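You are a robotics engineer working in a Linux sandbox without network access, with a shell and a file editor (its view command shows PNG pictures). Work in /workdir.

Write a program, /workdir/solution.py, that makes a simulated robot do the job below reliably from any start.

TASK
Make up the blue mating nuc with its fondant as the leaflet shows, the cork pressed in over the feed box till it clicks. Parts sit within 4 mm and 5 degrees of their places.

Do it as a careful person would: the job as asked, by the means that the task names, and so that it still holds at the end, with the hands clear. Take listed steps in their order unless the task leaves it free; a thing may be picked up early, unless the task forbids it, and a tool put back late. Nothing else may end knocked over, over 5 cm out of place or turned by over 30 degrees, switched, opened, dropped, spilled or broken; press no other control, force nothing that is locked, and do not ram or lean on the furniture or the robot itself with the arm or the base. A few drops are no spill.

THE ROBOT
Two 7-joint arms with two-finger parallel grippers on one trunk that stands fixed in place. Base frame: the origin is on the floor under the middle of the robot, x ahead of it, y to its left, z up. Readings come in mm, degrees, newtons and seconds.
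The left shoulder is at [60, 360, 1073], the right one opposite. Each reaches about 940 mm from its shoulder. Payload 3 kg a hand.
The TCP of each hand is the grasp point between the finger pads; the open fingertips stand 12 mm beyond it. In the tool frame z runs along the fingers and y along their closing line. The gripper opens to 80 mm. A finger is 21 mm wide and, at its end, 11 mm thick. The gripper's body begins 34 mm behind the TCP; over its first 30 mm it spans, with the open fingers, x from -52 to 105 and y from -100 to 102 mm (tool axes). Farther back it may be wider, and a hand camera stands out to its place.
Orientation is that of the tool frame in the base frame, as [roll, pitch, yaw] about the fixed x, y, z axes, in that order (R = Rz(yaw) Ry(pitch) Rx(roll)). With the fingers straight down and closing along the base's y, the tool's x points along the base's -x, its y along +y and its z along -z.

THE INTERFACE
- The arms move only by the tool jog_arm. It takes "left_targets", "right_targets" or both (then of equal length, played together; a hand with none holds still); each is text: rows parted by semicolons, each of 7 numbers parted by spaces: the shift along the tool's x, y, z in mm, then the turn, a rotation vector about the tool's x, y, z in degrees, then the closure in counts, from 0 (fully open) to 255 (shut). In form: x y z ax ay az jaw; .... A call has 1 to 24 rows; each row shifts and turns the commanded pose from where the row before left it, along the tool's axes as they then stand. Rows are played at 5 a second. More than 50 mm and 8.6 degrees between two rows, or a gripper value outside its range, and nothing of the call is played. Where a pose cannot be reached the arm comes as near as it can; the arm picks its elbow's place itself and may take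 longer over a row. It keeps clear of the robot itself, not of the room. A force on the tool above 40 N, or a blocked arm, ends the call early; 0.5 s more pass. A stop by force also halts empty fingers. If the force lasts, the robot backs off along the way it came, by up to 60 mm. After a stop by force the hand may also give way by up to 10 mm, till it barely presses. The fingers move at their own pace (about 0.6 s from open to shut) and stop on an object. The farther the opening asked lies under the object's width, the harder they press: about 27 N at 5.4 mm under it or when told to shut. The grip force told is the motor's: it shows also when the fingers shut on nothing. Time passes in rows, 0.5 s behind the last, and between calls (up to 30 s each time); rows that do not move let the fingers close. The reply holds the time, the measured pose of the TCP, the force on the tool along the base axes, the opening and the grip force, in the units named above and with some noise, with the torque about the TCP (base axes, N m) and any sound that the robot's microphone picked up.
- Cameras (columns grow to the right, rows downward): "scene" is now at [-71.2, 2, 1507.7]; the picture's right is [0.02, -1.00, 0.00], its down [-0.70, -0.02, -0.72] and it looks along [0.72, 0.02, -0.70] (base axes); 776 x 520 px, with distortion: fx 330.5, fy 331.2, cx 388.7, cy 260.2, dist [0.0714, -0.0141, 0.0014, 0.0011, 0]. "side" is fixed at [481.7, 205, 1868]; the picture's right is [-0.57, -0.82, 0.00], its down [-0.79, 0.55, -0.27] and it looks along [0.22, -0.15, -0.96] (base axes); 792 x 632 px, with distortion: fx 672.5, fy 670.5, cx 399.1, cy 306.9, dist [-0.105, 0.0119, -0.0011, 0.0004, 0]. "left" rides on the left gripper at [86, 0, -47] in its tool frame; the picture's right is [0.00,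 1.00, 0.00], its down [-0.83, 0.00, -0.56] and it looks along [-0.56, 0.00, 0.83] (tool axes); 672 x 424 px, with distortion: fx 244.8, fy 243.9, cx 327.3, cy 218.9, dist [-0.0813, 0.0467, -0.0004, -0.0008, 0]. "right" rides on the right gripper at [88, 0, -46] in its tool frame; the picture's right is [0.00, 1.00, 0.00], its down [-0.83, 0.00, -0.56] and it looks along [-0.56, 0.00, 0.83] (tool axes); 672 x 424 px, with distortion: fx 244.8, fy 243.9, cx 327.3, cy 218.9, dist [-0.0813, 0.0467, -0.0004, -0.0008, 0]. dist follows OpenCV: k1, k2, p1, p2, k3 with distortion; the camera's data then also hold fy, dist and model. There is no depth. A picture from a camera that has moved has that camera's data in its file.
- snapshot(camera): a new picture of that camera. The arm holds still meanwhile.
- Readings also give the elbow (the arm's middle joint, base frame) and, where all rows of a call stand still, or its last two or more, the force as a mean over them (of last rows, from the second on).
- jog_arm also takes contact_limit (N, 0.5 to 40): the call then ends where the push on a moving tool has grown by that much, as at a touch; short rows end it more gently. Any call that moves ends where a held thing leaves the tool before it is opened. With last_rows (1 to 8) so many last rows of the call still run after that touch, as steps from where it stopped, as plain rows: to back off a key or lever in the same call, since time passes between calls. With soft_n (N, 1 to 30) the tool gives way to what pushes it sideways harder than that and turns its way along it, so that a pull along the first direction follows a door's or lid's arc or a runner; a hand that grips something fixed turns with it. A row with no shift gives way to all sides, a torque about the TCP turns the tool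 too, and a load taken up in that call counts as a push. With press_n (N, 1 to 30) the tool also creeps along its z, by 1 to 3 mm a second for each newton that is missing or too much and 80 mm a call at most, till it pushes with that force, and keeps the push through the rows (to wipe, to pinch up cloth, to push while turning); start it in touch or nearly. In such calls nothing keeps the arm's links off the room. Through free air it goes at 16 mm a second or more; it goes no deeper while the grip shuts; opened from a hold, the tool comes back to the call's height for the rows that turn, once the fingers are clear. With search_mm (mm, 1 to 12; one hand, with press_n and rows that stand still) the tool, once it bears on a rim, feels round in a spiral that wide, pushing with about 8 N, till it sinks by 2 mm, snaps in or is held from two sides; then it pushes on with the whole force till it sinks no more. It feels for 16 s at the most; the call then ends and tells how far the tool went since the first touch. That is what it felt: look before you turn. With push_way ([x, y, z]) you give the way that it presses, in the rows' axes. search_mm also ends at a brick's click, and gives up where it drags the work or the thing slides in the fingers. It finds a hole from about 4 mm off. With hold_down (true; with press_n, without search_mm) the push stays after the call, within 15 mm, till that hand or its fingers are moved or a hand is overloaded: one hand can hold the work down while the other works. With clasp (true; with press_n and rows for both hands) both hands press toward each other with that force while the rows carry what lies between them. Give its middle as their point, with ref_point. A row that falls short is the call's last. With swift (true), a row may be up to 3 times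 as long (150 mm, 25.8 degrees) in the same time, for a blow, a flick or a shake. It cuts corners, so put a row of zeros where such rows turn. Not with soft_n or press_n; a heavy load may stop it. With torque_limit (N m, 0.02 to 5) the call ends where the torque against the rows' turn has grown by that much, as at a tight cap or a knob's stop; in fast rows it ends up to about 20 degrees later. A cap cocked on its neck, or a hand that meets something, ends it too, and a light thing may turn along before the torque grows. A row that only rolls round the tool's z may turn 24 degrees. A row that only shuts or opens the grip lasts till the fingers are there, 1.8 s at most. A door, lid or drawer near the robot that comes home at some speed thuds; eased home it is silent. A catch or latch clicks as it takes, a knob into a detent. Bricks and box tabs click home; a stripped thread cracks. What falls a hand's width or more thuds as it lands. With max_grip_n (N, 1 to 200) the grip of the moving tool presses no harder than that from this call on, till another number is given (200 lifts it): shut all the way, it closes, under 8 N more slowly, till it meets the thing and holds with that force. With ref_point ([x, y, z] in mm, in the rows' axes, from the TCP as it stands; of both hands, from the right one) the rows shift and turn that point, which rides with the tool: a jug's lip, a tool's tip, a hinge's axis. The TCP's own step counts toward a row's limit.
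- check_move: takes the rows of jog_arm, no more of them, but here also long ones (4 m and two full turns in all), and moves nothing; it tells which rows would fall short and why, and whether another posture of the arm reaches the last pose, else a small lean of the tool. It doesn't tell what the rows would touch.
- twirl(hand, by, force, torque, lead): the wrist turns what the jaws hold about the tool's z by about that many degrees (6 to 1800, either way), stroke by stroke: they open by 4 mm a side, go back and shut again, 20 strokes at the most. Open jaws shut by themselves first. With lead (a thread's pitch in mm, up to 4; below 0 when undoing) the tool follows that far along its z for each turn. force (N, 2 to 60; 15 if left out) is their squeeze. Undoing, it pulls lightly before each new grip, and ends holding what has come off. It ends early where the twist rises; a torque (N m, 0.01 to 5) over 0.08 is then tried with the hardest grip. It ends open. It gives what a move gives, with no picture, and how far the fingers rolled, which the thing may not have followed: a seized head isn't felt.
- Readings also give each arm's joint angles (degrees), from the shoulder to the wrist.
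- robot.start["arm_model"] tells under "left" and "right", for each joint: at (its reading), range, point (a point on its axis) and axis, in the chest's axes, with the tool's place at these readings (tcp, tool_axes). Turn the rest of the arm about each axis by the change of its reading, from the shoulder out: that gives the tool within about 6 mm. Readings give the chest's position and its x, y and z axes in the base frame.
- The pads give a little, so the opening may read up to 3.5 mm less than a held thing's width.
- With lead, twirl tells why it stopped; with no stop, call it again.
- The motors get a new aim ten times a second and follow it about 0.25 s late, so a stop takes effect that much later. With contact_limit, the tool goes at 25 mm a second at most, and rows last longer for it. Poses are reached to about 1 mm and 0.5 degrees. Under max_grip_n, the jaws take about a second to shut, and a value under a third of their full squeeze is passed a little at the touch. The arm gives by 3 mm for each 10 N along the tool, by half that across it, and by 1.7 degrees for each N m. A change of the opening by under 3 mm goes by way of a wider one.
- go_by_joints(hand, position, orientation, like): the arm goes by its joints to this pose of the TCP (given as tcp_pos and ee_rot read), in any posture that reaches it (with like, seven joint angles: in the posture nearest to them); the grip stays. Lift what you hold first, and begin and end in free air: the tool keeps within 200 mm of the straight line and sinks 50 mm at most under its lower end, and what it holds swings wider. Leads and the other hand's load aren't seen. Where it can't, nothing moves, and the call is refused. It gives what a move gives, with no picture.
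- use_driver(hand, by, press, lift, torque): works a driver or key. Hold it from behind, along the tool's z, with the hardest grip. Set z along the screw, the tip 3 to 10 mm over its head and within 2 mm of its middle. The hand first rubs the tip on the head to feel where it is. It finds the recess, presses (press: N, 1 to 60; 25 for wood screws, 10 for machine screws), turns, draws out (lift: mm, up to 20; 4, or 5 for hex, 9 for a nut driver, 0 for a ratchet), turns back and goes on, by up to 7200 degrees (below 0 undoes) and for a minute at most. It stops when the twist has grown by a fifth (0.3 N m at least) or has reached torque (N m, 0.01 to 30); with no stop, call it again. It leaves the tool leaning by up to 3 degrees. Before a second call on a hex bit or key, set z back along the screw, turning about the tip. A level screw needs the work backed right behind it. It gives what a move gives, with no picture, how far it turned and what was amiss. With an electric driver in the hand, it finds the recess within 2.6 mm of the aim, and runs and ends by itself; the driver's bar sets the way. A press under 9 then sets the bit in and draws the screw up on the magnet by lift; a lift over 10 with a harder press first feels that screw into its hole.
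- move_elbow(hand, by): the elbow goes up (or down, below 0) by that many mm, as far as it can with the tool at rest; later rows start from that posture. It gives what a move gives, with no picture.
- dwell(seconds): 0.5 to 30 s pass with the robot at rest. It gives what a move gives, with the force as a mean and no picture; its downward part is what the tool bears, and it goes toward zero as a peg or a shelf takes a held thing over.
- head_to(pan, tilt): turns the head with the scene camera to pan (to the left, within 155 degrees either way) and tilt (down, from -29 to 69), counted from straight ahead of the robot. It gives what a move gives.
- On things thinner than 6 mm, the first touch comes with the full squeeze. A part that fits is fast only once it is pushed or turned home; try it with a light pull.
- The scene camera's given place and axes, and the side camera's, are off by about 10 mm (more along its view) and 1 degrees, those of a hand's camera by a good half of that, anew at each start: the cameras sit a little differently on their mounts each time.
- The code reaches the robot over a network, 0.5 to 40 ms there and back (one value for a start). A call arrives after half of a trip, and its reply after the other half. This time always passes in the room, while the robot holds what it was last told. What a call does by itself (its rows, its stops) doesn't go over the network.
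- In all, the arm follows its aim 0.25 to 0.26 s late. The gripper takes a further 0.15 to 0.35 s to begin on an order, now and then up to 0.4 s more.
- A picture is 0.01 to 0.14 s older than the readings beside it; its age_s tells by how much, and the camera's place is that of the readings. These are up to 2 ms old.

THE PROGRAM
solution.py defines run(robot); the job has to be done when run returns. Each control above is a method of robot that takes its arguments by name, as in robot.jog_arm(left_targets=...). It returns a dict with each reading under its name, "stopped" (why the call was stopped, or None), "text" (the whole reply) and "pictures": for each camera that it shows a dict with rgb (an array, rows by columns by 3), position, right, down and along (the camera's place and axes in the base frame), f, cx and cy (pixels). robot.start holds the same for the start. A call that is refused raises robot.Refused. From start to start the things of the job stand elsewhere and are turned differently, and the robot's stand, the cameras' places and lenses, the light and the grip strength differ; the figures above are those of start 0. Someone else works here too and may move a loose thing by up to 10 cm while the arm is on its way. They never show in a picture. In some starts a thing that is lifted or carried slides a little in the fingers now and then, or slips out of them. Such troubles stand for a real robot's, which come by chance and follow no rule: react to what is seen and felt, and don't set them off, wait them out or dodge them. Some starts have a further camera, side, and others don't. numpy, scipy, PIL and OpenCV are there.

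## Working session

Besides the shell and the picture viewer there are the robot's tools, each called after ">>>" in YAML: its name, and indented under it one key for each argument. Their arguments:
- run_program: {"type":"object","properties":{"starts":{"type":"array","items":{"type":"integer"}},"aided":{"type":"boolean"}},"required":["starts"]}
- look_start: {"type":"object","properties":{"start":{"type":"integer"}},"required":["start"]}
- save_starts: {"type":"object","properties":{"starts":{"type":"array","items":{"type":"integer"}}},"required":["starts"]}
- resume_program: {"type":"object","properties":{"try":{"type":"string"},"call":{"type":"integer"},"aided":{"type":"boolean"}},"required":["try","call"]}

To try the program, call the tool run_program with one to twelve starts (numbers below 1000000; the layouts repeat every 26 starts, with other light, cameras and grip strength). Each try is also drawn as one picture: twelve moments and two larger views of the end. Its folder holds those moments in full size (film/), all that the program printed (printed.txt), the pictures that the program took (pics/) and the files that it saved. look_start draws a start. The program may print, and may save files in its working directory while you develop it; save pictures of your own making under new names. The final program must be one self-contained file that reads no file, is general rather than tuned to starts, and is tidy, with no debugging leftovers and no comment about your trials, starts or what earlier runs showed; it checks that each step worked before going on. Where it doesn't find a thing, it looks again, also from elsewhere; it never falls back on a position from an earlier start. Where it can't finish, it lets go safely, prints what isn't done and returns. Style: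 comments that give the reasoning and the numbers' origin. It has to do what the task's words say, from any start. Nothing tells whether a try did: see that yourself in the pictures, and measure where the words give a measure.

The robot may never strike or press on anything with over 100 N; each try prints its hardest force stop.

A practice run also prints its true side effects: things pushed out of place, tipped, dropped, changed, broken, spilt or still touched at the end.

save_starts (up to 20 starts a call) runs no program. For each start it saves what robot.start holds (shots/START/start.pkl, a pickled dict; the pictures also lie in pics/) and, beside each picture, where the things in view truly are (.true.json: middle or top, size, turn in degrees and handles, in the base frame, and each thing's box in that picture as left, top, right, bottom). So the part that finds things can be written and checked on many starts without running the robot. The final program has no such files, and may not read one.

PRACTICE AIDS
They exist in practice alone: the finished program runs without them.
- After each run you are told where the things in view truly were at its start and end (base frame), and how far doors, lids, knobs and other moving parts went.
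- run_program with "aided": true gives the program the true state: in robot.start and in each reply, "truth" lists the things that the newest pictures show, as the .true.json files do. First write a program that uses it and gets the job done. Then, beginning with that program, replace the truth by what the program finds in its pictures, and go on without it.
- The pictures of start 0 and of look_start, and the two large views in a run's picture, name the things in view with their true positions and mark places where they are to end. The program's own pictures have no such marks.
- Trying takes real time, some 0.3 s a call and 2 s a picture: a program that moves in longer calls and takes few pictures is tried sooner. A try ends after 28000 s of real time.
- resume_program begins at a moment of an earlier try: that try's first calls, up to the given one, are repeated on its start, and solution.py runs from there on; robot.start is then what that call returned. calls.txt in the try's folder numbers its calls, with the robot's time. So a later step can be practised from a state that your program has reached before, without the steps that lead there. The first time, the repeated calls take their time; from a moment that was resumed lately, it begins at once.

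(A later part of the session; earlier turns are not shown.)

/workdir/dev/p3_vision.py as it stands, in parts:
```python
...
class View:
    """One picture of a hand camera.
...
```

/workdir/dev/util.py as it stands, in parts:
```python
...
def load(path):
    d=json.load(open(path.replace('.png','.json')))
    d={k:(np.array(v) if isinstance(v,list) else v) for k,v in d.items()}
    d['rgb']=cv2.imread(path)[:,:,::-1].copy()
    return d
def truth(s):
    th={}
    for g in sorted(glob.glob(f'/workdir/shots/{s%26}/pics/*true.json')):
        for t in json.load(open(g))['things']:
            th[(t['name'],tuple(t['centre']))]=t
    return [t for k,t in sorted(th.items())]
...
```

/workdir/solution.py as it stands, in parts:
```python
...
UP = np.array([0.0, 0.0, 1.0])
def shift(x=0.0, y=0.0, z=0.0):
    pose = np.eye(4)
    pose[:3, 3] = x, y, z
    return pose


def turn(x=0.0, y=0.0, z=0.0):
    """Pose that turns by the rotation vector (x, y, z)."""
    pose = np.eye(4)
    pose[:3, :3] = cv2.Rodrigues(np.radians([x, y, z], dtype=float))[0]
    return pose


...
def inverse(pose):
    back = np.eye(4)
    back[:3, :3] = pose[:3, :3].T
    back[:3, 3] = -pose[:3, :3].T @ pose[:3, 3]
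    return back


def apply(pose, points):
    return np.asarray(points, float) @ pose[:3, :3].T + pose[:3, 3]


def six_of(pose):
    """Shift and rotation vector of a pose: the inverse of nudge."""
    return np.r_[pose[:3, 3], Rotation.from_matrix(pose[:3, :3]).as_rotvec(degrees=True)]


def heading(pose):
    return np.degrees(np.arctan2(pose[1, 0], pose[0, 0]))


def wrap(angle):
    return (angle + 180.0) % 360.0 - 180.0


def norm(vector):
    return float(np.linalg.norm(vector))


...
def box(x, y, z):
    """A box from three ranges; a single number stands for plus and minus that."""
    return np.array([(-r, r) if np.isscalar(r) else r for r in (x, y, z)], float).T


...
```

```bash
cd /workdir; cat dev/x_motion.py; cat dev/util.py; cat dev/t_cal0.py; cat solution.py | tail -80
```

```text
DOWN = np.diag([-1.0, 1.0, -1.0, 1.0])
def tool(point, yaw, lean=0.0):
    return shift(*point) @ turn(z=yaw) @ DOWN @ turn(y=lean)
def swing_twist(pose):
    axis = np.cross(-UP, pose[:3, 2])
    swing = axis / max(norm(axis), 1e-9) * np.degrees(np.arctan2(norm(axis), -pose[2, 2]))
    return swing, heading(turn(*-swing) @ pose @ DOWN)
CAMERA = shift(87, 0, -47) @ turn(y=-34.25) @ turn(z=90)
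class Rig:
    def __init__(self, robot):
        self.robot, self.last = robot, robot.start
        self.left, self.right = Arm(self, 'left'), Arm(self, 'right')
class Arm:
    def __init__(self, rig, side):
        self.rig, self.side, self.sign = rig, side, 1 if side == 'left' else -1
        self.jaw = 0; self.mount = [np.eye(4)]; self.aim = self.pose
    @property
    def pose(self):
        pose = shift(*self.rig.last[self.side + '_tcp_pos'])
        pose[:3, :3] = Rotation.from_euler('xyz', self.rig.last[self.side + '_ee_rot'], degrees=True).as_matrix()
        return pose
    def unwound(self, pose):
        swing, yaw = swing_twist(pose)
        az = np.degrees(np.arctan2(pose[1, 3] - 360 * self.sign, pose[0, 3] - 60))
        mid = az - 45 * self.sign
        return np.r_[pose[:3, 3], swing[:2], mid + wrap(yaw - mid)]
    def go(self, goal, step=40, **kw):
        a, b = self.unwound(self.aim), self.unwound(goal)
        n = int(max(1, np.ceil(norm((b - a)[:3]) / step), np.ceil(norm((b - a)[3:]) / 7.5)))
        poses = [shift(*v[:3]) @ turn(*v[3:5]) @ turn(z=v[5]) @ DOWN for v in np.linspace(a, b, n + 1)]
        poses.append(poses[-1])
        rows = [' '.join('%.3f' % v for v in six_of(inverse(p) @ q)) + ' %d' % self.jaw for p, q in zip(poses, poses[1:])]
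        for i in range(0, len(rows), 24):
            self.rig.last = self.rig.robot.jog_arm(**{self.side + '_targets': ';'.join(rows[i:i + 24])}, **kw)
        self.aim = goal
        print(self.side, goal[:3, 3].round(1), 'err', (self.pose[:3, 3] - goal[:3, 3]).round(1), six_of(self.pose @ inverse(goal))[3:].round(1), self.rig.last['stopped'], self.rig.last[self.side + '_joint angles'])
    def cam(self, c, yaw, lean):
        t = tool([0, 0, 0], yaw, lean)
        self.go(shift(*(np.array(c) - apply(t, CAMERA[:3, 3]))) @ t)
        p = self.rig.robot.snapshot(camera=self.side)['pictures'][self.side]
        LOG.append((self.side, p, self.pose, self.rig.last[self.side + '_gripper_width']))
LOG = []
import json,glob,os,pickle
import numpy as np,cv2
np.set_printoptions(suppress=True,linewidth=200,precision=2)
def load(path):
    d=json.load(open(path.replace('.png','.json')))
    d={k:(np.array(v) if isinstance(v,list) else v) for k,v in d.items()}
    d['rgb']=cv2.imread(path)[:,:,::-1].copy()
    return d
def truth(s):
    th={}
    for g in sorted(glob.glob(f'/workdir/shots/{s%26}/pics/*true.json')):
        for t in json.load(open(g))['things']:
            th[(t['name'],tuple(t['centre']))]=t
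    return [t for k,t in sorted(th.items())]
def proj(d,P):
    R=np.array([d['right'],d['down'],d['along']]);Q=(P-d['position'])@R.T
    x,y=Q[...,0]/Q[...,2],Q[...,1]/Q[...,2];k1,k2,p1,p2,k3=d['dist'];r=x*x+y*y
    g=1+r*(k1+r*(k2+r*k3))
    return np.stack([d['f']*(x*g+2*p1*x*y+p2*(r+2*x*x))+d['cx'],d['fy']*(y*g+p1*(r+2*y*y)+2*p2*x*y)+d['cy']],-1)
def draw(view,items,scale=2,others=True):
    im=cv2.resize(np.clip(view.rgb,0,255).astype(np.uint8)[:,:,::-1],None,fx=scale,fy=scale,interpolation=cv2.INTER_CUBIC).copy()
    for k,(shape,pose) in enumerate(items):
        oth=[(p,s.boxes) for j,(s,p) in enumerate(items) if j!=k] if others else []
        idx=view.outline(shape,pose,oth)
        for u in view.project(shape.points[idx]@pose[:3,:3].T+pose[:3,3]):
            cv2.circle(im,tuple(np.round(((u+.5)*scale-.5)*16).astype(int)),16,[(0,255,0),(255,0,255),(0,0,255),(0,255,255)][k%4],-1,cv2.LINE_AA,4)
    return im
exec(open('dev/t_parts.py').read().split("if __name__")[0])
CAMERA=shift(87,0,-47)@turn(y=-34.25)@turn(z=90)
for k,((s,p,T,w),v) in enumerate(zip(LOG,V)):
    v.told[:3,3]=T[:3,3]+v.told[:3,:3]@CAMERA[:3,:3].T@CAMERA[:3,3]
M['right'][0]=nudge([3.4,8.33,3.72,.39,-.31,-.4]);M['left'][0]=nudge([2.02,3.17,-8.86,.05,.15,.23])
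TN=shift(647.9,12.8,740)@turn(z=-91.6)
from collections import defaultdict
def offsets(views,S,T,reach=3):
    E=defaultdict(list)
    for v in views:
        p,px,n,_=matches(v,S,T,reach)
        if not len(p): continue
        idx=[np.flatnonzero((S.points==q).all(1))[0] for q in p];wy=S.ways[idx]
        u=v.project(apply(T,p));J=np.array([((v.project(apply(T,p+e))-u)*n).sum(1) for e in np.eye(3)]).T;r=((px-u)*n).sum(1)
        for q,w,j,r_ in zip(p,wy,J,r):
            a=int(np.argmax(np.abs(w)))
            if abs(w[a])<.9999: continue
            o=[k for k in range(3) if k!=a]
            E[('xyz'[o[0]],float(round(q[o[0]],1)),'xyz'[o[1]],float(round(q[o[1]],1)))].append(np.r_[j[o],r_])
    for k,a in sorted(E.items()):
        a=np.array(a)
        if len(a)<6: continue
        x=np.zeros(2)
        for _ in range(8):
            w=1/(.3**2+(a[:,2]-a[:,:2]@x)**2)*.1
            H=(a[:,:2].T*w)@a[:,:2]+np.eye(2)/9;x=np.linalg.solve(H,a[:,:2].T@(w*a[:,2]))
        print('   ',k,len(a),x.round(1),np.sqrt(np.diag(np.linalg.inv(H))).round(1))
    way[np.abs(way) < 1e-9] = 1e-9
    one = (boxes[:, 0] - grow - start) / way[:, None]
    two = (boxes[:, 1] + grow - start) / way[:, None]
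    enter, leave = np.minimum(one, two).max(2), np.maximum(one, two).min(2)
    return ((enter < leave) & (enter < 1) & (leave > 0)).any(1)


def gap(pose_a, boxes_a, pose_b, boxes_b):
    """Least distance between two sets of boxes along a separating axis; below 0 if they overlap."""
    between = inverse(pose_a) @ pose_b
    spin = between[:3, :3]
    axes = np.vstack([np.eye(3), spin.T, np.cross(np.eye(3)[:, None], spin.T[None]).reshape(9, 3)])
    length = np.linalg.norm(axes, axis=1)
    axes = axes[length > 0.05] / length[length > 0.05, None]
    apart = (apply(between, boxes_b.mean(1))[None] - boxes_a.mean(1)[:, None]) @ axes.T
    reach_a = (boxes_a[:, 1] - boxes_a[:, 0]) / 2 @ np.abs(axes).T
    reach_b = (boxes_b[:, 1] - boxes_b[:, 0]) / 2 @ np.abs(axes @ spin).T
    return float((np.abs(apart) - reach_a[:, None] - reach_b[None]).max(2).min())


DOWN = np.diag([-1.0, 1.0, -1.0, 1.0])
def tool(point, yaw, lean=0.0):
    return shift(*point) @ turn(z=yaw) @ DOWN @ turn(y=lean)
def swing_twist(pose):
    axis = np.cross(-UP, pose[:3, 2])
    swing = axis / max(norm(axis), 1e-9) * np.degrees(np.arctan2(norm(axis), -pose[2, 2]))
    return swing, heading(turn(*-swing) @ pose @ DOWN)
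CAMERA = shift(87, 0, -47) @ turn(y=-34.25) @ turn(z=90)
class Rig:
    def __init__(self, robot):
        self.robot, self.last = robot, robot.start
        self.left, self.right = Arm(self, 'left'), Arm(self, 'right')
class Arm:
    def __init__(self, rig, side):
        self.rig, self.side, self.sign = rig, side, 1 if side == 'left' else -1
        self.jaw = 0; self.mount = [np.eye(4)]; self.aim = self.pose
    @property
    def pose(self):
        pose = shift(*self.rig.last[self.side + '_tcp_pos'])
        pose[:3, :3] = Rotation.from_euler('xyz', self.rig.last[self.side + '_ee_rot'], degrees=True).as_matrix()
        return pose
    def unwound(self, pose):
        swing, yaw = swing_twist(pose)
        az = np.degrees(np.arctan2(pose[1, 3] - 360 * self.sign, pose[0, 3] - 60))
        mid = az - 45 * self.sign
        return np.r_[pose[:3, 3], swing[:2], mid + wrap(yaw - mid)]
    def go(self, goal, step=40, **kw):
        a, b = self.unwound(self.aim), self.unwound(goal)
        n = int(max(1, np.ceil(norm((b - a)[:3]) / step), np.ceil(norm((b - a)[3:]) / 7.5)))
        poses = [shift(*v[:3]) @ turn(*v[3:5]) @ turn(z=v[5]) @ DOWN for v in np.linspace(a, b, n + 1)]
        poses.append(poses[-1])
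        rows = [' '.join('%.3f' % v for v in six_of(inverse(p) @ q)) + ' %d' % self.jaw for p, q in zip(poses, poses[1:])]
        for i in range(0, len(rows), 24):
            self.rig.last = self.rig.robot.jog_arm(**{self.side + '_targets': ';'.join(rows[i:i + 24])}, **kw)
        self.aim = goal
        print(self.side, goal[:3, 3].round(1), 'err', (self.pose[:3, 3] - goal[:3, 3]).round(1), six_of(self.pose @ inverse(goal))[3:].round(1), self.rig.last['stopped'], self.rig.last[self.side + '_joint angles'])
    def cam(self, c, yaw, lean):
        t = tool([0, 0, 0], yaw, lean)
        self.go(shift(*(np.array(c) - apply(t, CAMERA[:3, 3]))) @ t)
        p = self.rig.robot.snapshot(camera=self.side)['pictures'][self.side]
        LOG.append((self.side, p, self.pose, self.rig.last[self.side + '_gripper_width']))
LOG = []
import pickle
def run(robot):
    g = Rig(robot); L, R = g.left, g.right
    L.go(tool([450, 480, 1130], 0))
    R.cam([570, 12, 1040], 0, 0); R.cam([650, -70, 1040], 90, 0); R.cam([690, 12, 1040], 180, 25)
    R.cam([660, -280, 1200], 180, 34)
    R.cam([830, -230, 1000], 180, 30); R.cam([760, -170, 990], 180, 45); R.cam([840, 30, 1020], 190, 34)
    R.cam([790, -80, 980], 120, 15)
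    R.cam([720, -230, 1000], 150, 20); R.cam([660, -320, 980], 180, 20)
    R.go(tool([760, -330, 950], 90, -10))
    R.cam([790, -330, 850], 100, -35)
    R.go(tool([760, -330, 1000], 90, -10))
    R.go(tool([450, -480, 1130], 90))
    L.cam([570, 12, 1040], 0, 0); L.cam([650, 90, 1040], -90, 0); L.cam([690, 12, 1040], -180, 25)
    L.cam([660, 280, 1200], -180, 34); L.cam([690, 320, 1020], -180, 25); L.cam([850, 320, 1000], -180, 34)
    L.cam([780, 440, 980], -90, 0)
    L.cam([650, 560, 980], -90, -15)
    pickle.dump(LOG, open('log.pkl', 'wb'))
```

```bash
cd /workdir; cat dev/t_parts.py; ls runs/007_start0 runs/007_start0/pics | head -80; cat runs/007_start0/printed.txt | head -60
```

```text
import sys,time;sys.path.insert(0,'dev')
from util import *
for f in ['p1_geom','p2_parts','p3_vision']: exec(open(f'dev/{f}.py').read())
LOG=pickle.load(open('runs/007_start0/log.pkl','rb'))
M={'left':[np.eye(4)],'right':[np.eye(4)]}
def fingers(w):
    h=w/2
    return np.array([b*[1,s,1] for s in (1,-1) for b in (box(9,(h,h+11),(-6,12)),box(11,(h+2,h+25),(-34,-6)))]+[box(25,100,(-100,-34))])
def fing(w):
    return np.sort(fingers(w),1)
V=[View(p,M[s],[(T,fing(w))]) for s,p,T,w in LOG]
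T0=shift(648,25,740)@turn(z=-92)@shift(12)
if __name__=='__main__':
  for (s,p,T,w),v in list(zip(LOG,V))[::4]: print(s,six_of(inverse(T)@v.told))
  for idx in ([0,1,2],[11,12,13]):
    T=calibrate([V[i] for i in idx],NUC,T0); print(six_of(T),six_of(V[idx[0]].mount[0]),[round(support([V[i]],NUC,T),2) for i in idx])
  for m in M.values(): m[0]=np.eye(4)
  T=calibrate([V[i] for i in (0,1,2,11,12,13)],NUC,T0); print(six_of(T),[six_of(m[0]) for m in M.values()])
  pickle.dump((T,M),open('tmp/cal0.pkl','wb'))
  print(six_of(refine([V[i] for i in (0,1,2,11,12,13)],NUC,T,T,[5,5,5,1,1,1])))
  def z(i,s=1): return cv2.resize(V[i].rgb.astype(np.uint8)[:,:,::-1],None,fx=s,fy=s,interpolation=cv2.INTER_CUBIC)
  cv2.imwrite('tmp/a.png',np.vstack([np.hstack([z(a,1.3),z(b,1.3)]) for a,b in [(3,14),(4,6),(10,7),(16,18)]]))
runs/007_start0:
calls.txt
film
film.png
log.pkl
pics
printed.txt
solution.py

runs/007_start0/pics:
000_left.json
000_left.png
000_right.json
000_right.png
000_scene.json
000_scene.png
000_side.json
000_side.png
003_right.json
003_right.png
006_right.json
006_right.png
008_right.json
008_right.png
011_right.json
011_right.png
013_right.json
013_right.png
015_right.json
015_right.png
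018_right.json
018_right.png
020_right.json
020_right.png
023_right.json
023_right.png
025_right.json
025_right.png
029_right.json
029_right.png
034_left.json
034_left.png
037_left.json
037_left.png
039_left.json
039_left.png
042_left.json
042_left.png
044_left.json
044_left.png
046_left.json
046_left.png
049_left.json
049_left.png
051_left.json
051_left.png
left [ 450.  480. 1130.] err [0.7 2.6 1.9] [0. 0. 0.] None [-5.2, -27.1, -10.6, 136.6, -5.1, 70.2, -12.9]
right [657.  12. 993.] err [-2.8  1.   0.9] [ 0. -0. -0.] None [25.2, 31.4, 8.7, 85.8, -5.1, 63.3, 34.9]
right [650.  17. 993.] err [0.1 0.7 0. ] [ 0.  -0.2  0.1] None [14.5, 32.8, 22.9, 86.2, -13.8, 63.7, -49.8]
right [631.   12.  960.6] err [ 0.3 -0.3  0.3] [-0.2 -0.2  0.1] None [9.1, 25.3, 27.1, 109.4, -46.7, 34.3, -112.1]
right [ 614.2 -280.  1112.4] err [-0.4 -3.6  1.5] [0.2 0.1 0.2] None [-6.4, -12.7, 14.3, 138.7, -4.1, 20.0, -168.3]
right [ 778.2 -230.   915.8] err [-0.2 -2.2 -1.7] [-0.2 -0.1 -0.2] None [-0.3, 33.8, 9.1, 104.9, -36.3, 14.1, -140.6]
right [ 731.7 -170.   895.2] err [-1.9 -1.5  0.8] [ 0.1 -0.  -0.1] None [53.2, 44.0, -49.3, 112.2, -56.0, -16.5, -93.3]
right [794.9  22.  932.4] err [-1.1 -1.   1.5] [-0.2  0.3 -0.1] None [19.7, 47.8, 10.3, 78.0, -38.0, 26.2, -135.2]
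right [754.1 -17.8 912.1] err [-0.7 -1.  -0.6] [ 0.  -0.  -0.1] None [27.5, 52.4, 3.2, 62.4, -19.1, 66.2, -82.6]
right [ 663.1 -197.2  926.1] err [ 1.3  1.7 -1.6] [ 0.1 -0.  -0.2] None [14.4, 19.5, 2.2, 119.2, -30.5, 30.8, -108.5]
right [ 594.3 -320.   906.1] err [ 1.5 -0.1  2.3] [-0.2 -0.1 -0.2] None [-9.6, 9.2, 11.7, 142.5, -17.4, 8.8, -161.5]
right [ 760. -330.  950.] err [ 0.9 -0.7  1. ] [-0.2  0.1  0. ] None [-2.9, 33.8, 3.9, 88.3, 9.0, 58.3, -94.4]
right [ 772.9 -233.3  861.4] err [ 0.4 -1.1 -0.9] [ 0.2  0.  -0.1] None [-9.9, 50.8, 17.4, 77.9, 24.8, 60.3, -111.9]
right [ 760. -330. 1000.] err [-1.3 -0.5  0.1] [-0.  -0.2 -0.2] None [-4.6, 30.4, 5.8, 86.7, 8.0, 63.0, -93.0]
right [ 450. -480. 1130.] err [-0.3  1.  -2.2] [ 0.2 -0.2 -0. ] None [-13.8, -26.9, -2.9, 137.4, -1.1, 69.4, -106.0]
left [657.  12. 993.] err [-0.3 -0.1 -0.5] [0. 0. 0.] None [19.6, 29.7, 13.1, 89.2, -7.3, 62.0, 34.5]
left [650.   3. 993.] err [0.  0.9 0.8] [0.1 0.2 0. ] None [9.4, 31.6, 27.0, 89.0, -15.4, 63.4, -50.1]
left [631.   12.  960.6] err [ 1.6  0.5 -0.2] [-0.   0.1 -0. ] None [3.1, 24.2, 31.0, 112.2, -48.1, 33.3, -112.5]
left [ 614.2  280.  1112.4] err [-1.1  0.5 -0.4] [-0.1 -0.   0.2] None [-11.6, -13.0, 19.9, 138.9, -2.4, 19.7, -168.6]
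left [631.  320.  940.6] err [-2.8 -0.5 -0.7] [0.2 0.1 0.3] None [-13.8, 9.3, 15.4, 138.5, -21.8, 8.3, -158.0]
left [804.2 320.  912.4] err [ 0.3 -0.1 -0.1] [0.2 0.3 0.2] None [-6.5, 36.3, 7.8, 103.5, -30.8, 7.7, -152.2]
left [780. 353. 933.] err [ 0.3  0.1 -0.4] [0.1 0.2 0.1] None [-1.9, 38.6, 3.2, 82.7, -2.5, 59.0, -88.0]
left [650.  463.8 957.1] err [ 3.7 -3.6  1.1] [ 0.2  0.1 -0.2] None [-19.8, 18.5, 7.3, 111.0, 14.8, 55.0, -112.0]
```

View /workdir/start0/pics/000_scene.png

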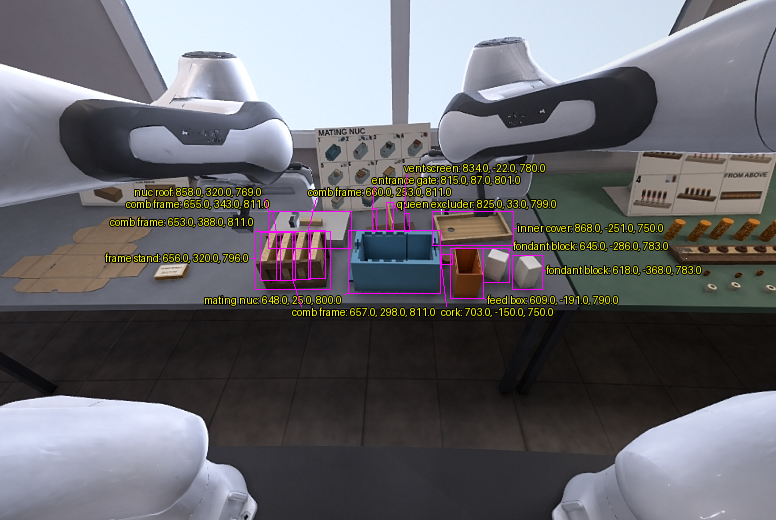

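View /workdir/start0/pics/000_side.png

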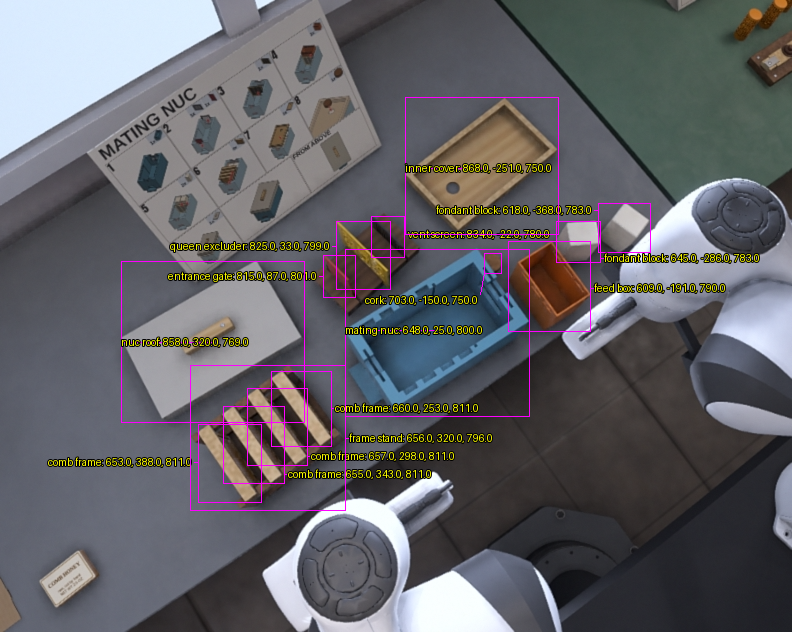

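```bash
cd /workdir; python3 -c "
import cv2,numpy as np
f=lambda n:cv2.imread('runs/007_start0/pics/%s.png'%n)
cv2.imwrite('tmp/a.png',np.vstack([np.hstack([f(a),f(b)]) for a,b in [('011_right','042_left'),('003_right','008_right'),('018_right','044_left')]]))
f=lambda n:cv2.imread('runs/004_start0/pics/%s_left.png'%n)
cv2.imwrite('tmp/b.png',np.vstack([np.hstack([f(a),f(b)]) for a,b in [('015','019'),('022','025')]]))
"; cat shots/0/pics/000_side.true.json | head -c 3000
```

```text
{"time_s": 0.0, "things": [{"name": "mating nuc", "centre": [648.0, 25.0, 800.0], "size": [270.0, 142.0, 120.0], "yaw": -92.0, "tilt": 0, "foot_top_z": [740.0, 860.0], "box": [345, 249, 529, 416]}, {"name": "comb frame", "centre": [653.0, 388.0, 811.0], "size": [20.0, 126.0, 94.0], "yaw": -87.0, "tilt": 0, "foot_top_z": [764.0, 858.0], "box": [198, 424, 261, 502]}, {"name": "comb frame", "centre": [655.0, 343.0, 811.0], "size": [20.0, 126.0, 94.0], "yaw": -87.0, "tilt": 0, "foot_top_z": [764.0, 858.0], "box": [223, 406, 284, 483]}, {"name": "comb frame", "centre": [657.0, 298.0, 811.0], "size": [20.0, 126.0, 94.0], "yaw": -87.0, "tilt": 0, "foot_top_z": [764.0, 858.0], "box": [247, 388, 307, 465]}, {"name": "comb frame", "centre": [660.0, 253.0, 811.0], "size": [20.0, 126.0, 94.0], "yaw": -87.0, "tilt": 0, "foot_top_z": [764.0, 858.0], "box": [271, 371, 331, 446]}, {"name": "entrance gate", "centre": [815.0, 87.0, 801.0], "size": [3.0, 56.0, 110.0], "yaw": -80.0, "tilt": 2, "foot_top_z": [746.0, 856.0], "box": [323, 255, 355, 297]}, {"name": "queen excluder", "centre": [825.0, 33.0, 799.0], "size": [3.0, 118.0, 106.0], "yaw": -80.0, "tilt": 2, "foot_top_z": [746.0, 852.0], "box": [336, 221, 390, 289]}, {"name": "vent screen", "centre": [834.0, -22.0, 780.0], "size": [3.0, 76.0, 68.0], "yaw":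 -80.0, "tilt": 2, "foot_top_z": [746.0, 814.0], "box": [371, 216, 404, 257]}, {"name": "feed box", "centre": [609.0, -191.0, 790.0], "size": [68.0, 108.0, 100.0], "yaw": -92.0, "tilt": 0, "foot_top_z": [740.0, 840.0], "box": [508, 241, 590, 331]}, {"name": "fondant block", "centre": [618.0, -368.0, 783.0], "size": [52.0, 42.0, 86.0], "yaw": -164.0, "tilt": 0, "foot_top_z": [740.0, 826.0], "box": [598, 203, 650, 252]}, {"name": "fondant block", "centre": [645.0, -286.0, 783.0], "size": [52.0, 42.0, 86.0], "yaw": -120.0, "tilt": 0, "foot_top_z": [740.0, 826.0], "box": [556, 221, 600, 262]}, {"name": "inner cover", "centre": [868.0, -251.0, 750.0], "size": [246.0, 142.0, 21.0], "yaw": 96.0, "tilt": 0, "foot_top_z": [740.0, 761.0], "box": [405, 97, 558, 234]}, {"name": "nuc roof", "centre": [858.0, 320.0, 769.0], "size": [262.0, 158.0, 58.0], "yaw": 87.0, "tilt": 0, "foot_top_z": [740.0, 798.0], "box": [121, 261, 304, 422]}, {"name": "cork", "centre": [703.0, -150.0, 750.0], "size": [34.0, 34.0, 20.0], "yaw": -82.0, "tilt": 0, "foot_top_z": [740.0, 760.0], "box": [484, 253, 501, 273]}, {"name": "frame stand", "centre": [656.0, 320.0, 796.0], "size": [180.0, 132.0, 112.0], "yaw": -87.0, "tilt": 0, "foot_top_z": [740.0, 852.0], "box": [190, 365, 345, 510]}]}
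```

View /workdir/tmp/a.png

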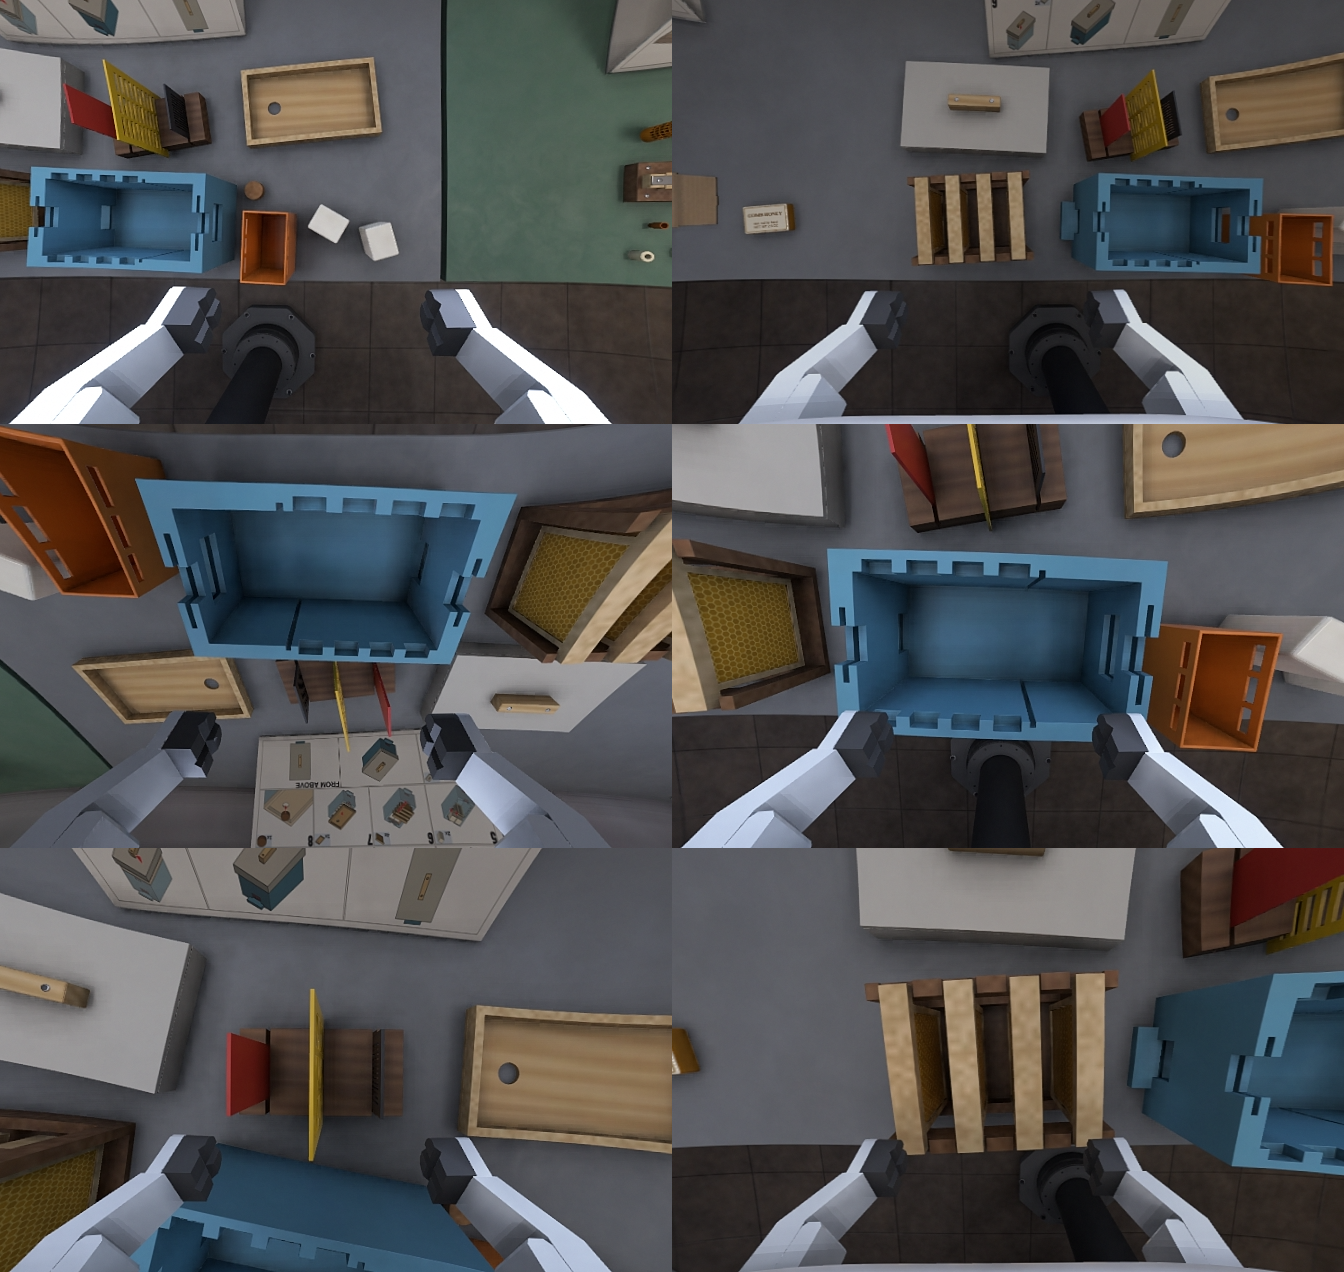

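View /workdir/tmp/b.png

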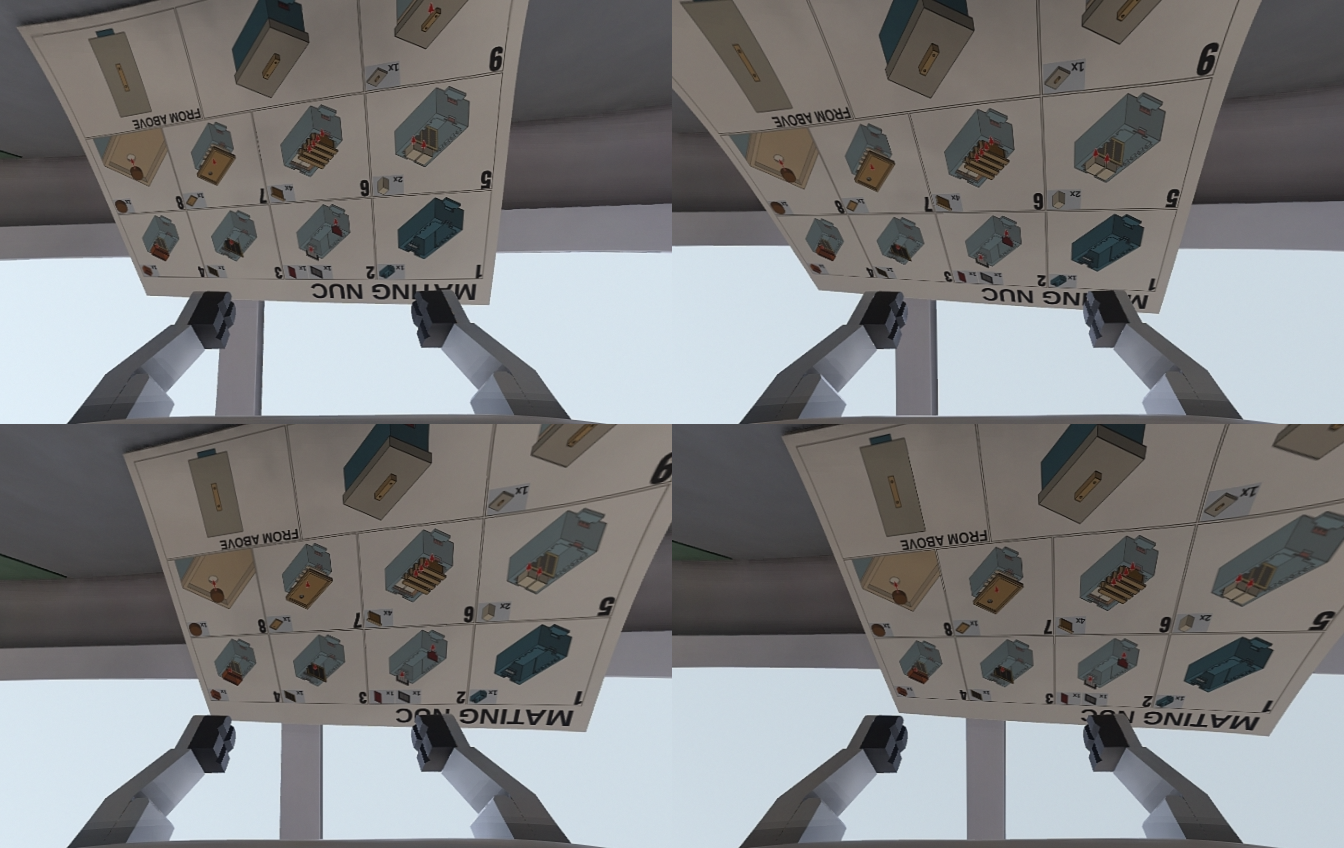

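```bash
cd /workdir; cat > tmp/reach.py <<'E'
import sys;sys.path.insert(0,'dev')
from util import *
for s in range(26):
    T=truth(s); st=pickle.load(open(f'shots/{s}/start.pkl','rb'))
    out=[]
    for n,sg in [('nuc roof',1),('inner cover',-1),('entrance gate',0),('queen excluder',0),('vent screen',0),('feed box',-1),('fondant block',-1),('cork',-1)]:
        for t in T:
            if t['name']==n:
                c=np.array(t['centre']); g=sg or np.sign(c[1]); d=np.hypot(c[0]-60,c[1]-360*g); az=np.degrees(np.arctan2(c[1]-360*g,c[0]-60))
                out.append('%s %d/%d'%(n.split()[-1][:4] if n!='fondant block' else 'f',d,(t['yaw']-az+90)%180-90))
    print(s,' '.join(out),'| z',int(st['left_tcp_pos'][2]),int(st['right_tcp_pos'][2]),[int(v) for v in st['left_tcp_pos'][:2]+st['right_tcp_pos'][:2]], [int(round(v)) for v in (st['left_ee_rot'][2],st['right_ee_rot'][2])])
E
python3 tmp/reach.py; python3 -c "
import pickle;s=pickle.load(open('/workdir/shots/0/start.pkl','rb'));print(s.keys());print(s['arm_model']['right'])"
```

```text
0 roof 799/89 cove 815/88 gate 802/-60 excl 831/-56 scre 844/76 box 574/70 f 558/16 f 589/52 cork 676/79 | z 1100 1099 [456, 258, 496, -139] [-180, 180]
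1 roof 800/-75 cove 847/84 gate 805/-69 excl 825/-65 scre 849/-62 box 661/7 f 671/-17 f 715/62 cork 562/-1 | z 1099 1038 [630, 282, 598, -250] [-180, 180]
2 roof 764/-82 cove 780/81 gate 854/-86 excl 860/-82 scre 868/-78 box 595/-83 f 563/-1 f 588/8 cork 554/75 | z 1027 1021 [549, 235, 600, -322] [180, 180]
3 roof 772/-85 cove 786/1 gate 846/-66 excl 842/67 scre 822/70 box 574/88 f 535/-22 f 598/-26 cork 553/66 | z 1023 1122 [551, 183, 490, -190] [-180, -180]
4 roof 815/82 cove 868/77 gate 780/-67 excl 802/-63 scre 829/-60 box 679/59 f 588/87 f 687/-51 cork 693/76 | z 1106 1047 [501, 265, 540, -164] [180, -180]
5 roof 796/-79 cove 797/87 gate 874/75 excl 862/78 scre 853/82 box 552/-8 f 604/-72 f 651/62 cork 677/42 | z 1095 1068 [554, 191, 630, -254] [-180, 180]
6 roof 850/-86 cove 794/-85 gate 813/69 excl 794/73 scre 780/77 box 606/-85 f 502/80 f 649/32 cork 578/-49 | z 1112 1054 [622, 170, 521, -230] [-180, 180]
7 roof 796/-88 cove 781/65 gate 840/-48 excl 861/85 scre 860/89 box 603/73 f 591/-73 f 616/7 cork 573/84 | z 1064 1022 [546, 348, 520, -192] [-180, -180]
8 roof 788/-83 cove 868/20 gate 817/76 excl 806/80 scre 799/84 box 564/2 f 584/-16 f 838/62 cork 669/0 | z 1047 1042 [547, 130, 494, -315] [180, 180]
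9 roof 787/83 cove 806/79 gate 778/-66 excl 802/-62 scre 828/-58 box 602/-35 f 575/-30 f 669/72 cork 628/54 | z 1037 1102 [515, 255, 659, -138] [180, 180]
10 roof 787/-87 cove 772/78 gate 809/-47 excl 847/-44 scre 888/-42 box 606/72 f 531/19 f 708/-58 cork 578/41 | z 1025 1021 [490, 239, 620, -168] [180, 180]
11 roof 783/-80 cove 800/64 gate 804/61 excl 779/65 scre 758/69 box 596/80 f 513/-55 f 620/-28 cork 614/-44 | z 1064 1035 [502, 223, 456, -270] [-180, -180]
12 roof 802/-89 cove 836/76 gate 775/-64 excl 801/-60 scre 816/71 box 612/59 f 563/83 f 698/62 cork 736/20 | z 1064 1030 [488, 238, 564, -244] [180, -180]
13 roof 794/89 cove 812/69 gate 805/-74 excl 822/-71 scre 817/61 box 581/11 f 570/-17 f 667/-74 cork 670/74 | z 1016 1058 [555, 258, 643, -192] [-180, -180]
14 roof 787/79 cove 773/83 gate 852/44 excl 813/46 scre 776/49 box 552/33 f 532/29 f 736/-9 cork 595/-87 | z 1075 1081 [589, 206, 462, -274] [-180, -180]
15 roof 781/-87 cove 773/64 gate 794/-66 excl 818/-62 scre 845/-59 box 607/61 f 551/-13 f 612/-8 cork 539/-16 | z 1077 1103 [480, 255, 576, -189] [-180, -180]
16 roof 781/-82 cove 785/85 gate 811/-66 excl 834/-63 scre 847/70 box 565/64 f 543/-48 f 668/48 cork 659/33 | z 1081 1048 [458, 287, 647, -136] [-180, 180]
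17 roof 770/-87 cove 788/81 gate 805/-79 excl 816/-76 scre 796/55 box 626/64 f 635/74 f 725/-6 cork 629/44 | z 1108 1110 [567, 343, 618, -157] [180, 180]
18 roof 791/-88 cove 798/-88 gate 869/89 excl 870/-87 scre 863/47 box 638/70 f 595/-5 f 603/63 cork 579/1 | z 1024 1115 [341, 671, 562, -139] [-180, -180]
19 roof 790/-80 cove 767/81 gate 816/-67 excl 839/-63 scre 822/68 box 589/56 f 609/4 f 615/-25 cork 537/77 | z 1025 1025 [620, 270, 521, -169] [-180, 180]
20 roof 789/-85 cove 826/89 gate 793/-43 excl 834/-40 scre 862/-87 box 563/-16 f 540/-10 f 688/4 cork 660/-54 | z 1068 1098 [601, 230, 605, -207] [180, 180]
21 roof 781/-85 cove 782/80 gate 807/-46 excl 845/-43 scre 866/-89 box 588/-5 f 671/53 f 677/-9 cork 548/18 | z 1077 1090 [546, 339, 547, -157] [-180, -180]
22 roof 896/-80 cove 812/82 gate 777/-79 excl 789/-75 scre 806/-71 box 642/58 f 571/62 f 646/6 cork 561/38 | z 1117 1032 [461, 402, 573, -128] [-180, -180]
23 roof 798/-72 cove 792/-86 gate 859/51 excl 826/54 scre 795/57 box 565/14 f 551/-41 f 670/24 cork 681/-5 | z 1096 1100 [515, 256, 528, -220] [-180, 180]
24 roof 808/-84 cove 801/57 gate 771/-76 excl 786/-72 scre 804/-69 box 667/71 f 564/20 f 657/0 cork 624/-14 | z 1102 1075 [529, 357, 421, -572] [180, -180]
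25 roof 761/-86 cove 796/87 gate 813/-48 excl 849/-46 scre 881/88 box 619/40 f 546/-42 f 633/80 cork 660/-31 | z 1091 1096 [545, 248, 522, -203] [-180, -180]
dict_keys(['stopped', 'text', 'time', 'left_tcp_pos', 'left_ee_rot', 'left_ft_force', 'left_torque', 'left_gripper_width', 'left_grasp_force', 'left_joint angles', 'left_elbow', 'right_tcp_pos', 'right_ee_rot', 'right_ft_force', 'right_torque', 'right_gripper_width', 'right_grasp_force', 'right_joint angles', 'right_elbow', 'chest position', 'chest axes', 'head pan, tilt', 'pictures', 'arm_model'])
{'at': [19.96, -11.26, 6.47, 126.86, 1.41, 64.34, 25.69], 'range': [[-164.0, 164.0], [-99.0, 99.0], [-164.0, 164.0], [6.0, 174.0], [-164.0, 164.0], [-33.0, 179.0], [-209.0, 119.0]], 'point': [[60.0, -360.0, 0.0], [60.0, -360.0, 0.0], [2.0, -381.1, 309.9], [74.4, -344.9, 325.9], [417.6, -177.5, 234.0], [417.6, -177.5, 234.0], [496.9, -139.4, 127.0]], 'axis': [[0.0, 0.0, 1.0], [-0.3413, 0.94, 0.0], [-0.1836, -0.0667, 0.9807], [-0.4429, 0.8963, -0.022], [0.8123, 0.3908, -0.433], [-0.4335, 0.9012, 0.0001], [0.0, 0.0001, -1.0]], 'slides': [False, False, False, False, False, False, False], 'tcp': [496.9, -139.4, 27.0], 'tool_axes': [[-1.0, 0.0, 0.0], [0.0, 1.0, 0.0001], [0.0, 0.0001, -1.0]]}
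```

```bash
cd /workdir; cat > dev/p4_robot.py <<'E'
# ---------------------------------------------------------------------------
# The arms
# ---------------------------------------------------------------------------
DOWN = np.diag([-1.0, 1.0, -1.0, 1.0])  # fingers down, camera on the robot's side
# The hand camera in the tool frame, from the robot's data sheet.
CAMERA = shift(87, 0, -47) @ turn(y=-34.25) @ turn(z=90)
TIP = 12.0  # the fingertips stand this far beyond the TCP


class Trouble(Exception):
    """A step did not go as planned."""


def tool(point, yaw, lean=0.0):
    """Tool pose with the fingers down, then tipped away from the camera's side (lean < 0) or toward it."""
    return shift(*point) @ turn(z=yaw) @ DOWN @ turn(y=lean)


def hand_boxes(width):
    """Fingers, body and camera of a hand in its tool frame (data sheet; the fingers thicken upward)."""
    half = width / 2
    finger = [box(10.5, (half, half + 11), (-6, TIP)), box(11, (half, half + 19), (-20, -6)),
              box(11, (half, half + 27), (-34, -20))]
    body = [box(25, 102, (-46, -34)), box(33, 102, (-100, -46)), box((-53, 0), 17, (-90, -45)),
            box((72, 105), 18, (-70, -34)), box((0, 95), 15, (-110, -60)), box(55, 55, (-210, -100))]
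    return np.array(finger + [np.sort(b * [1, -1, 1], 0) for b in finger] + body)


class Rig:
    """The robot with its latest readings."""

    def __init__(self, robot):
        self.robot, self.last = robot, robot.start
        self.left, self.right = Arm(self, "left", 1), Arm(self, "right", -1)
        self.left.other, self.right.other = self.right, self.left
        self.arms = self.left, self.right


class Arm:
    def __init__(self, rig, side, sign):
        self.rig, self.side, self.sign = rig, side, sign
        self.shoulder = np.array([60.0, 360.0 * sign, 1073.0])
        self.mount = [np.eye(4)]
        self.aim = self.pose  # rows count from the commanded pose, so it is tracked here
        self.jaw = 0

    def reading(self, name):
        return self.rig.last[f"{self.side}_{name}"]

    @property
    def pose(self):
        pose = shift(*self.reading("tcp_pos"))
        pose[:3, :3] = Rotation.from_euler("xyz", self.reading("ee_rot"), degrees=True).as_matrix()
        return pose

    @property
    def width(self):
        return self.reading("gripper_width")

    def stretch(self, pose):
        """Distance from shoulder to wrist that the pose needs; the straight arm gives 719.

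        The last joint's axis is met 207 behind the TCP, and the wrist lies 88 beside it (arm_model).
        """
        flange = pose[:3, 3] - 207 * pose[:3, 2] - self.shoulder
        along = flange @ pose[:3, 2]
        return np.hypot(along, norm(flange - along * pose[:3, 2]) - 88)

    def centre_yaw(self, point):
        """The yaw at which the wrist is in the middle of its 328 degrees."""
        away = point - self.shoulder
        return np.degrees(np.arctan2(away[1], away[0])) - 45 * self.sign

    def coordinates(self, pose):
        """Position, tilt from straight down, and yaw counted the way round that the wrist can turn."""
        axis = np.cross(-UP, pose[:3, 2])
        tilt = axis / max(norm(axis), 1e-9) * np.degrees(np.arctan2(norm(axis), -pose[2, 2]))
        centre = self.centre_yaw(pose[:3, 3])
        return np.r_[pose[:3, 3], tilt[:2], centre + wrap(heading(turn(*-tilt) @ pose @ DOWN) - centre)]

    def rows(self, poses):
        return [" ".join(f"{v:.3f}" for v in six_of(inverse(a) @ b)) + f" {self.jaw}"
                for a, b in zip(poses, poses[1:])]

    def path(self, goals, step):
        """Poses from the present aim through the goals, within the limits of a row (50 mm, 8.6 degrees)."""
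        poses = [self.aim]
        for goal in goals:
            a, b = self.coordinates(poses[-1]), self.coordinates(goal)
            count = int(np.ceil(max(1, norm((b - a)[:3]) / step, norm((b - a)[3:]) / 7.5)))
            poses += [shift(*v[:3]) @ turn(*v[3:5]) @ turn(z=v[5]) @ DOWN for v in np.linspace(a, b, count + 1)[1:]]
        return poses

    def go(self, *goals, step=45.0, rest=1, **options):
        """Move through the goals and stand still for rest rows. False if the move was stopped."""
        poses = self.path(goals, step)
        rows = self.rows(poses + poses[-1:] * rest)
        for first in range(0, len(rows), 24):
            self.rig.last = self.rig.robot.jog_arm(**{f"{self.side}_targets": ";".join(rows[first:first + 24])}, **options)
            if self.rig.last["stopped"]:
                self.aim = self.pose
                return False
        self.aim = poses[-1]
        return True

    def snapshot(self):
        picture = self.rig.robot.snapshot(camera=self.side)["pictures"][self.side]
        view = View(picture, self.mount, [(arm.pose, hand_boxes(arm.width)) for arm in self.rig.arms])
        # The TCP's reading places the camera more truly than the picture's own data do.
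        view.told[:3, 3] = self.pose[:3, 3] + view.told[:3, :3] @ CAMERA[:3, :3].T @ CAMERA[:3, 3]
        view.screens[self.rig.arms.index(self)] = (self.pose, hand_boxes(self.width)[:7])
        return view

    def camera_at(self, eye, yaw, lean):
        """Tool pose that puts the camera at eye. It looks straight down at a lean of 34 degrees."""
        pose = tool([0, 0, 0], yaw, lean)
        return shift(*(eye - apply(pose, CAMERA[:3, 3]))) @ pose
E
cat > dev/x_survey.py <<'E'
import pickle
def run(robot):
    g = Rig(robot); log = []
    nuc = None; seen = {}
    def note():
        for t in g.last.get('truth', []): seen[t['name']] = t
    def look(arm, eye, yaw, lean):
        arm.go(arm.camera_at(np.array(eye, float), yaw, lean), rest=3)
        v = arm.snapshot(); v.rgb = v.rgb.astype(np.uint8); v.side = arm.side
        log.append(dict(v.__dict__))
    note()
    for arm in g.arms: look(arm, [660, 280 * arm.sign, 1200], 180, 34)
    c = seen['mating nuc']['centre']; x, y = c[0], c[1] - 12
    g.right.go(tool([480, -480, 1130], 90))
    for arm in g.arms:
        look(arm, [x + 40, y, 1040], 180, 25); look(arm, [x, y + 80 * arm.sign, 1040], -90 * arm.sign, 0); look(arm, [x - 80, y, 1040], 0, 0)
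        arm.go(tool([480, 480 * arm.sign, 1130], 0))
    pickle.dump(log, open('log.pkl', 'wb'))
E
cat > dev/build.py <<'E'
import sys
parts=sys.argv[1:]
open('/workdir/solution.py','w').write('\n\n'.join(open(f'/workdir/dev/{p}.py').read().rstrip('\n')+'\n' for p in parts))
E
python3 dev/build.py p1_geom p3_vision p4_robot x_survey; python3 -c "import solution"
```

```text
(no output)
```

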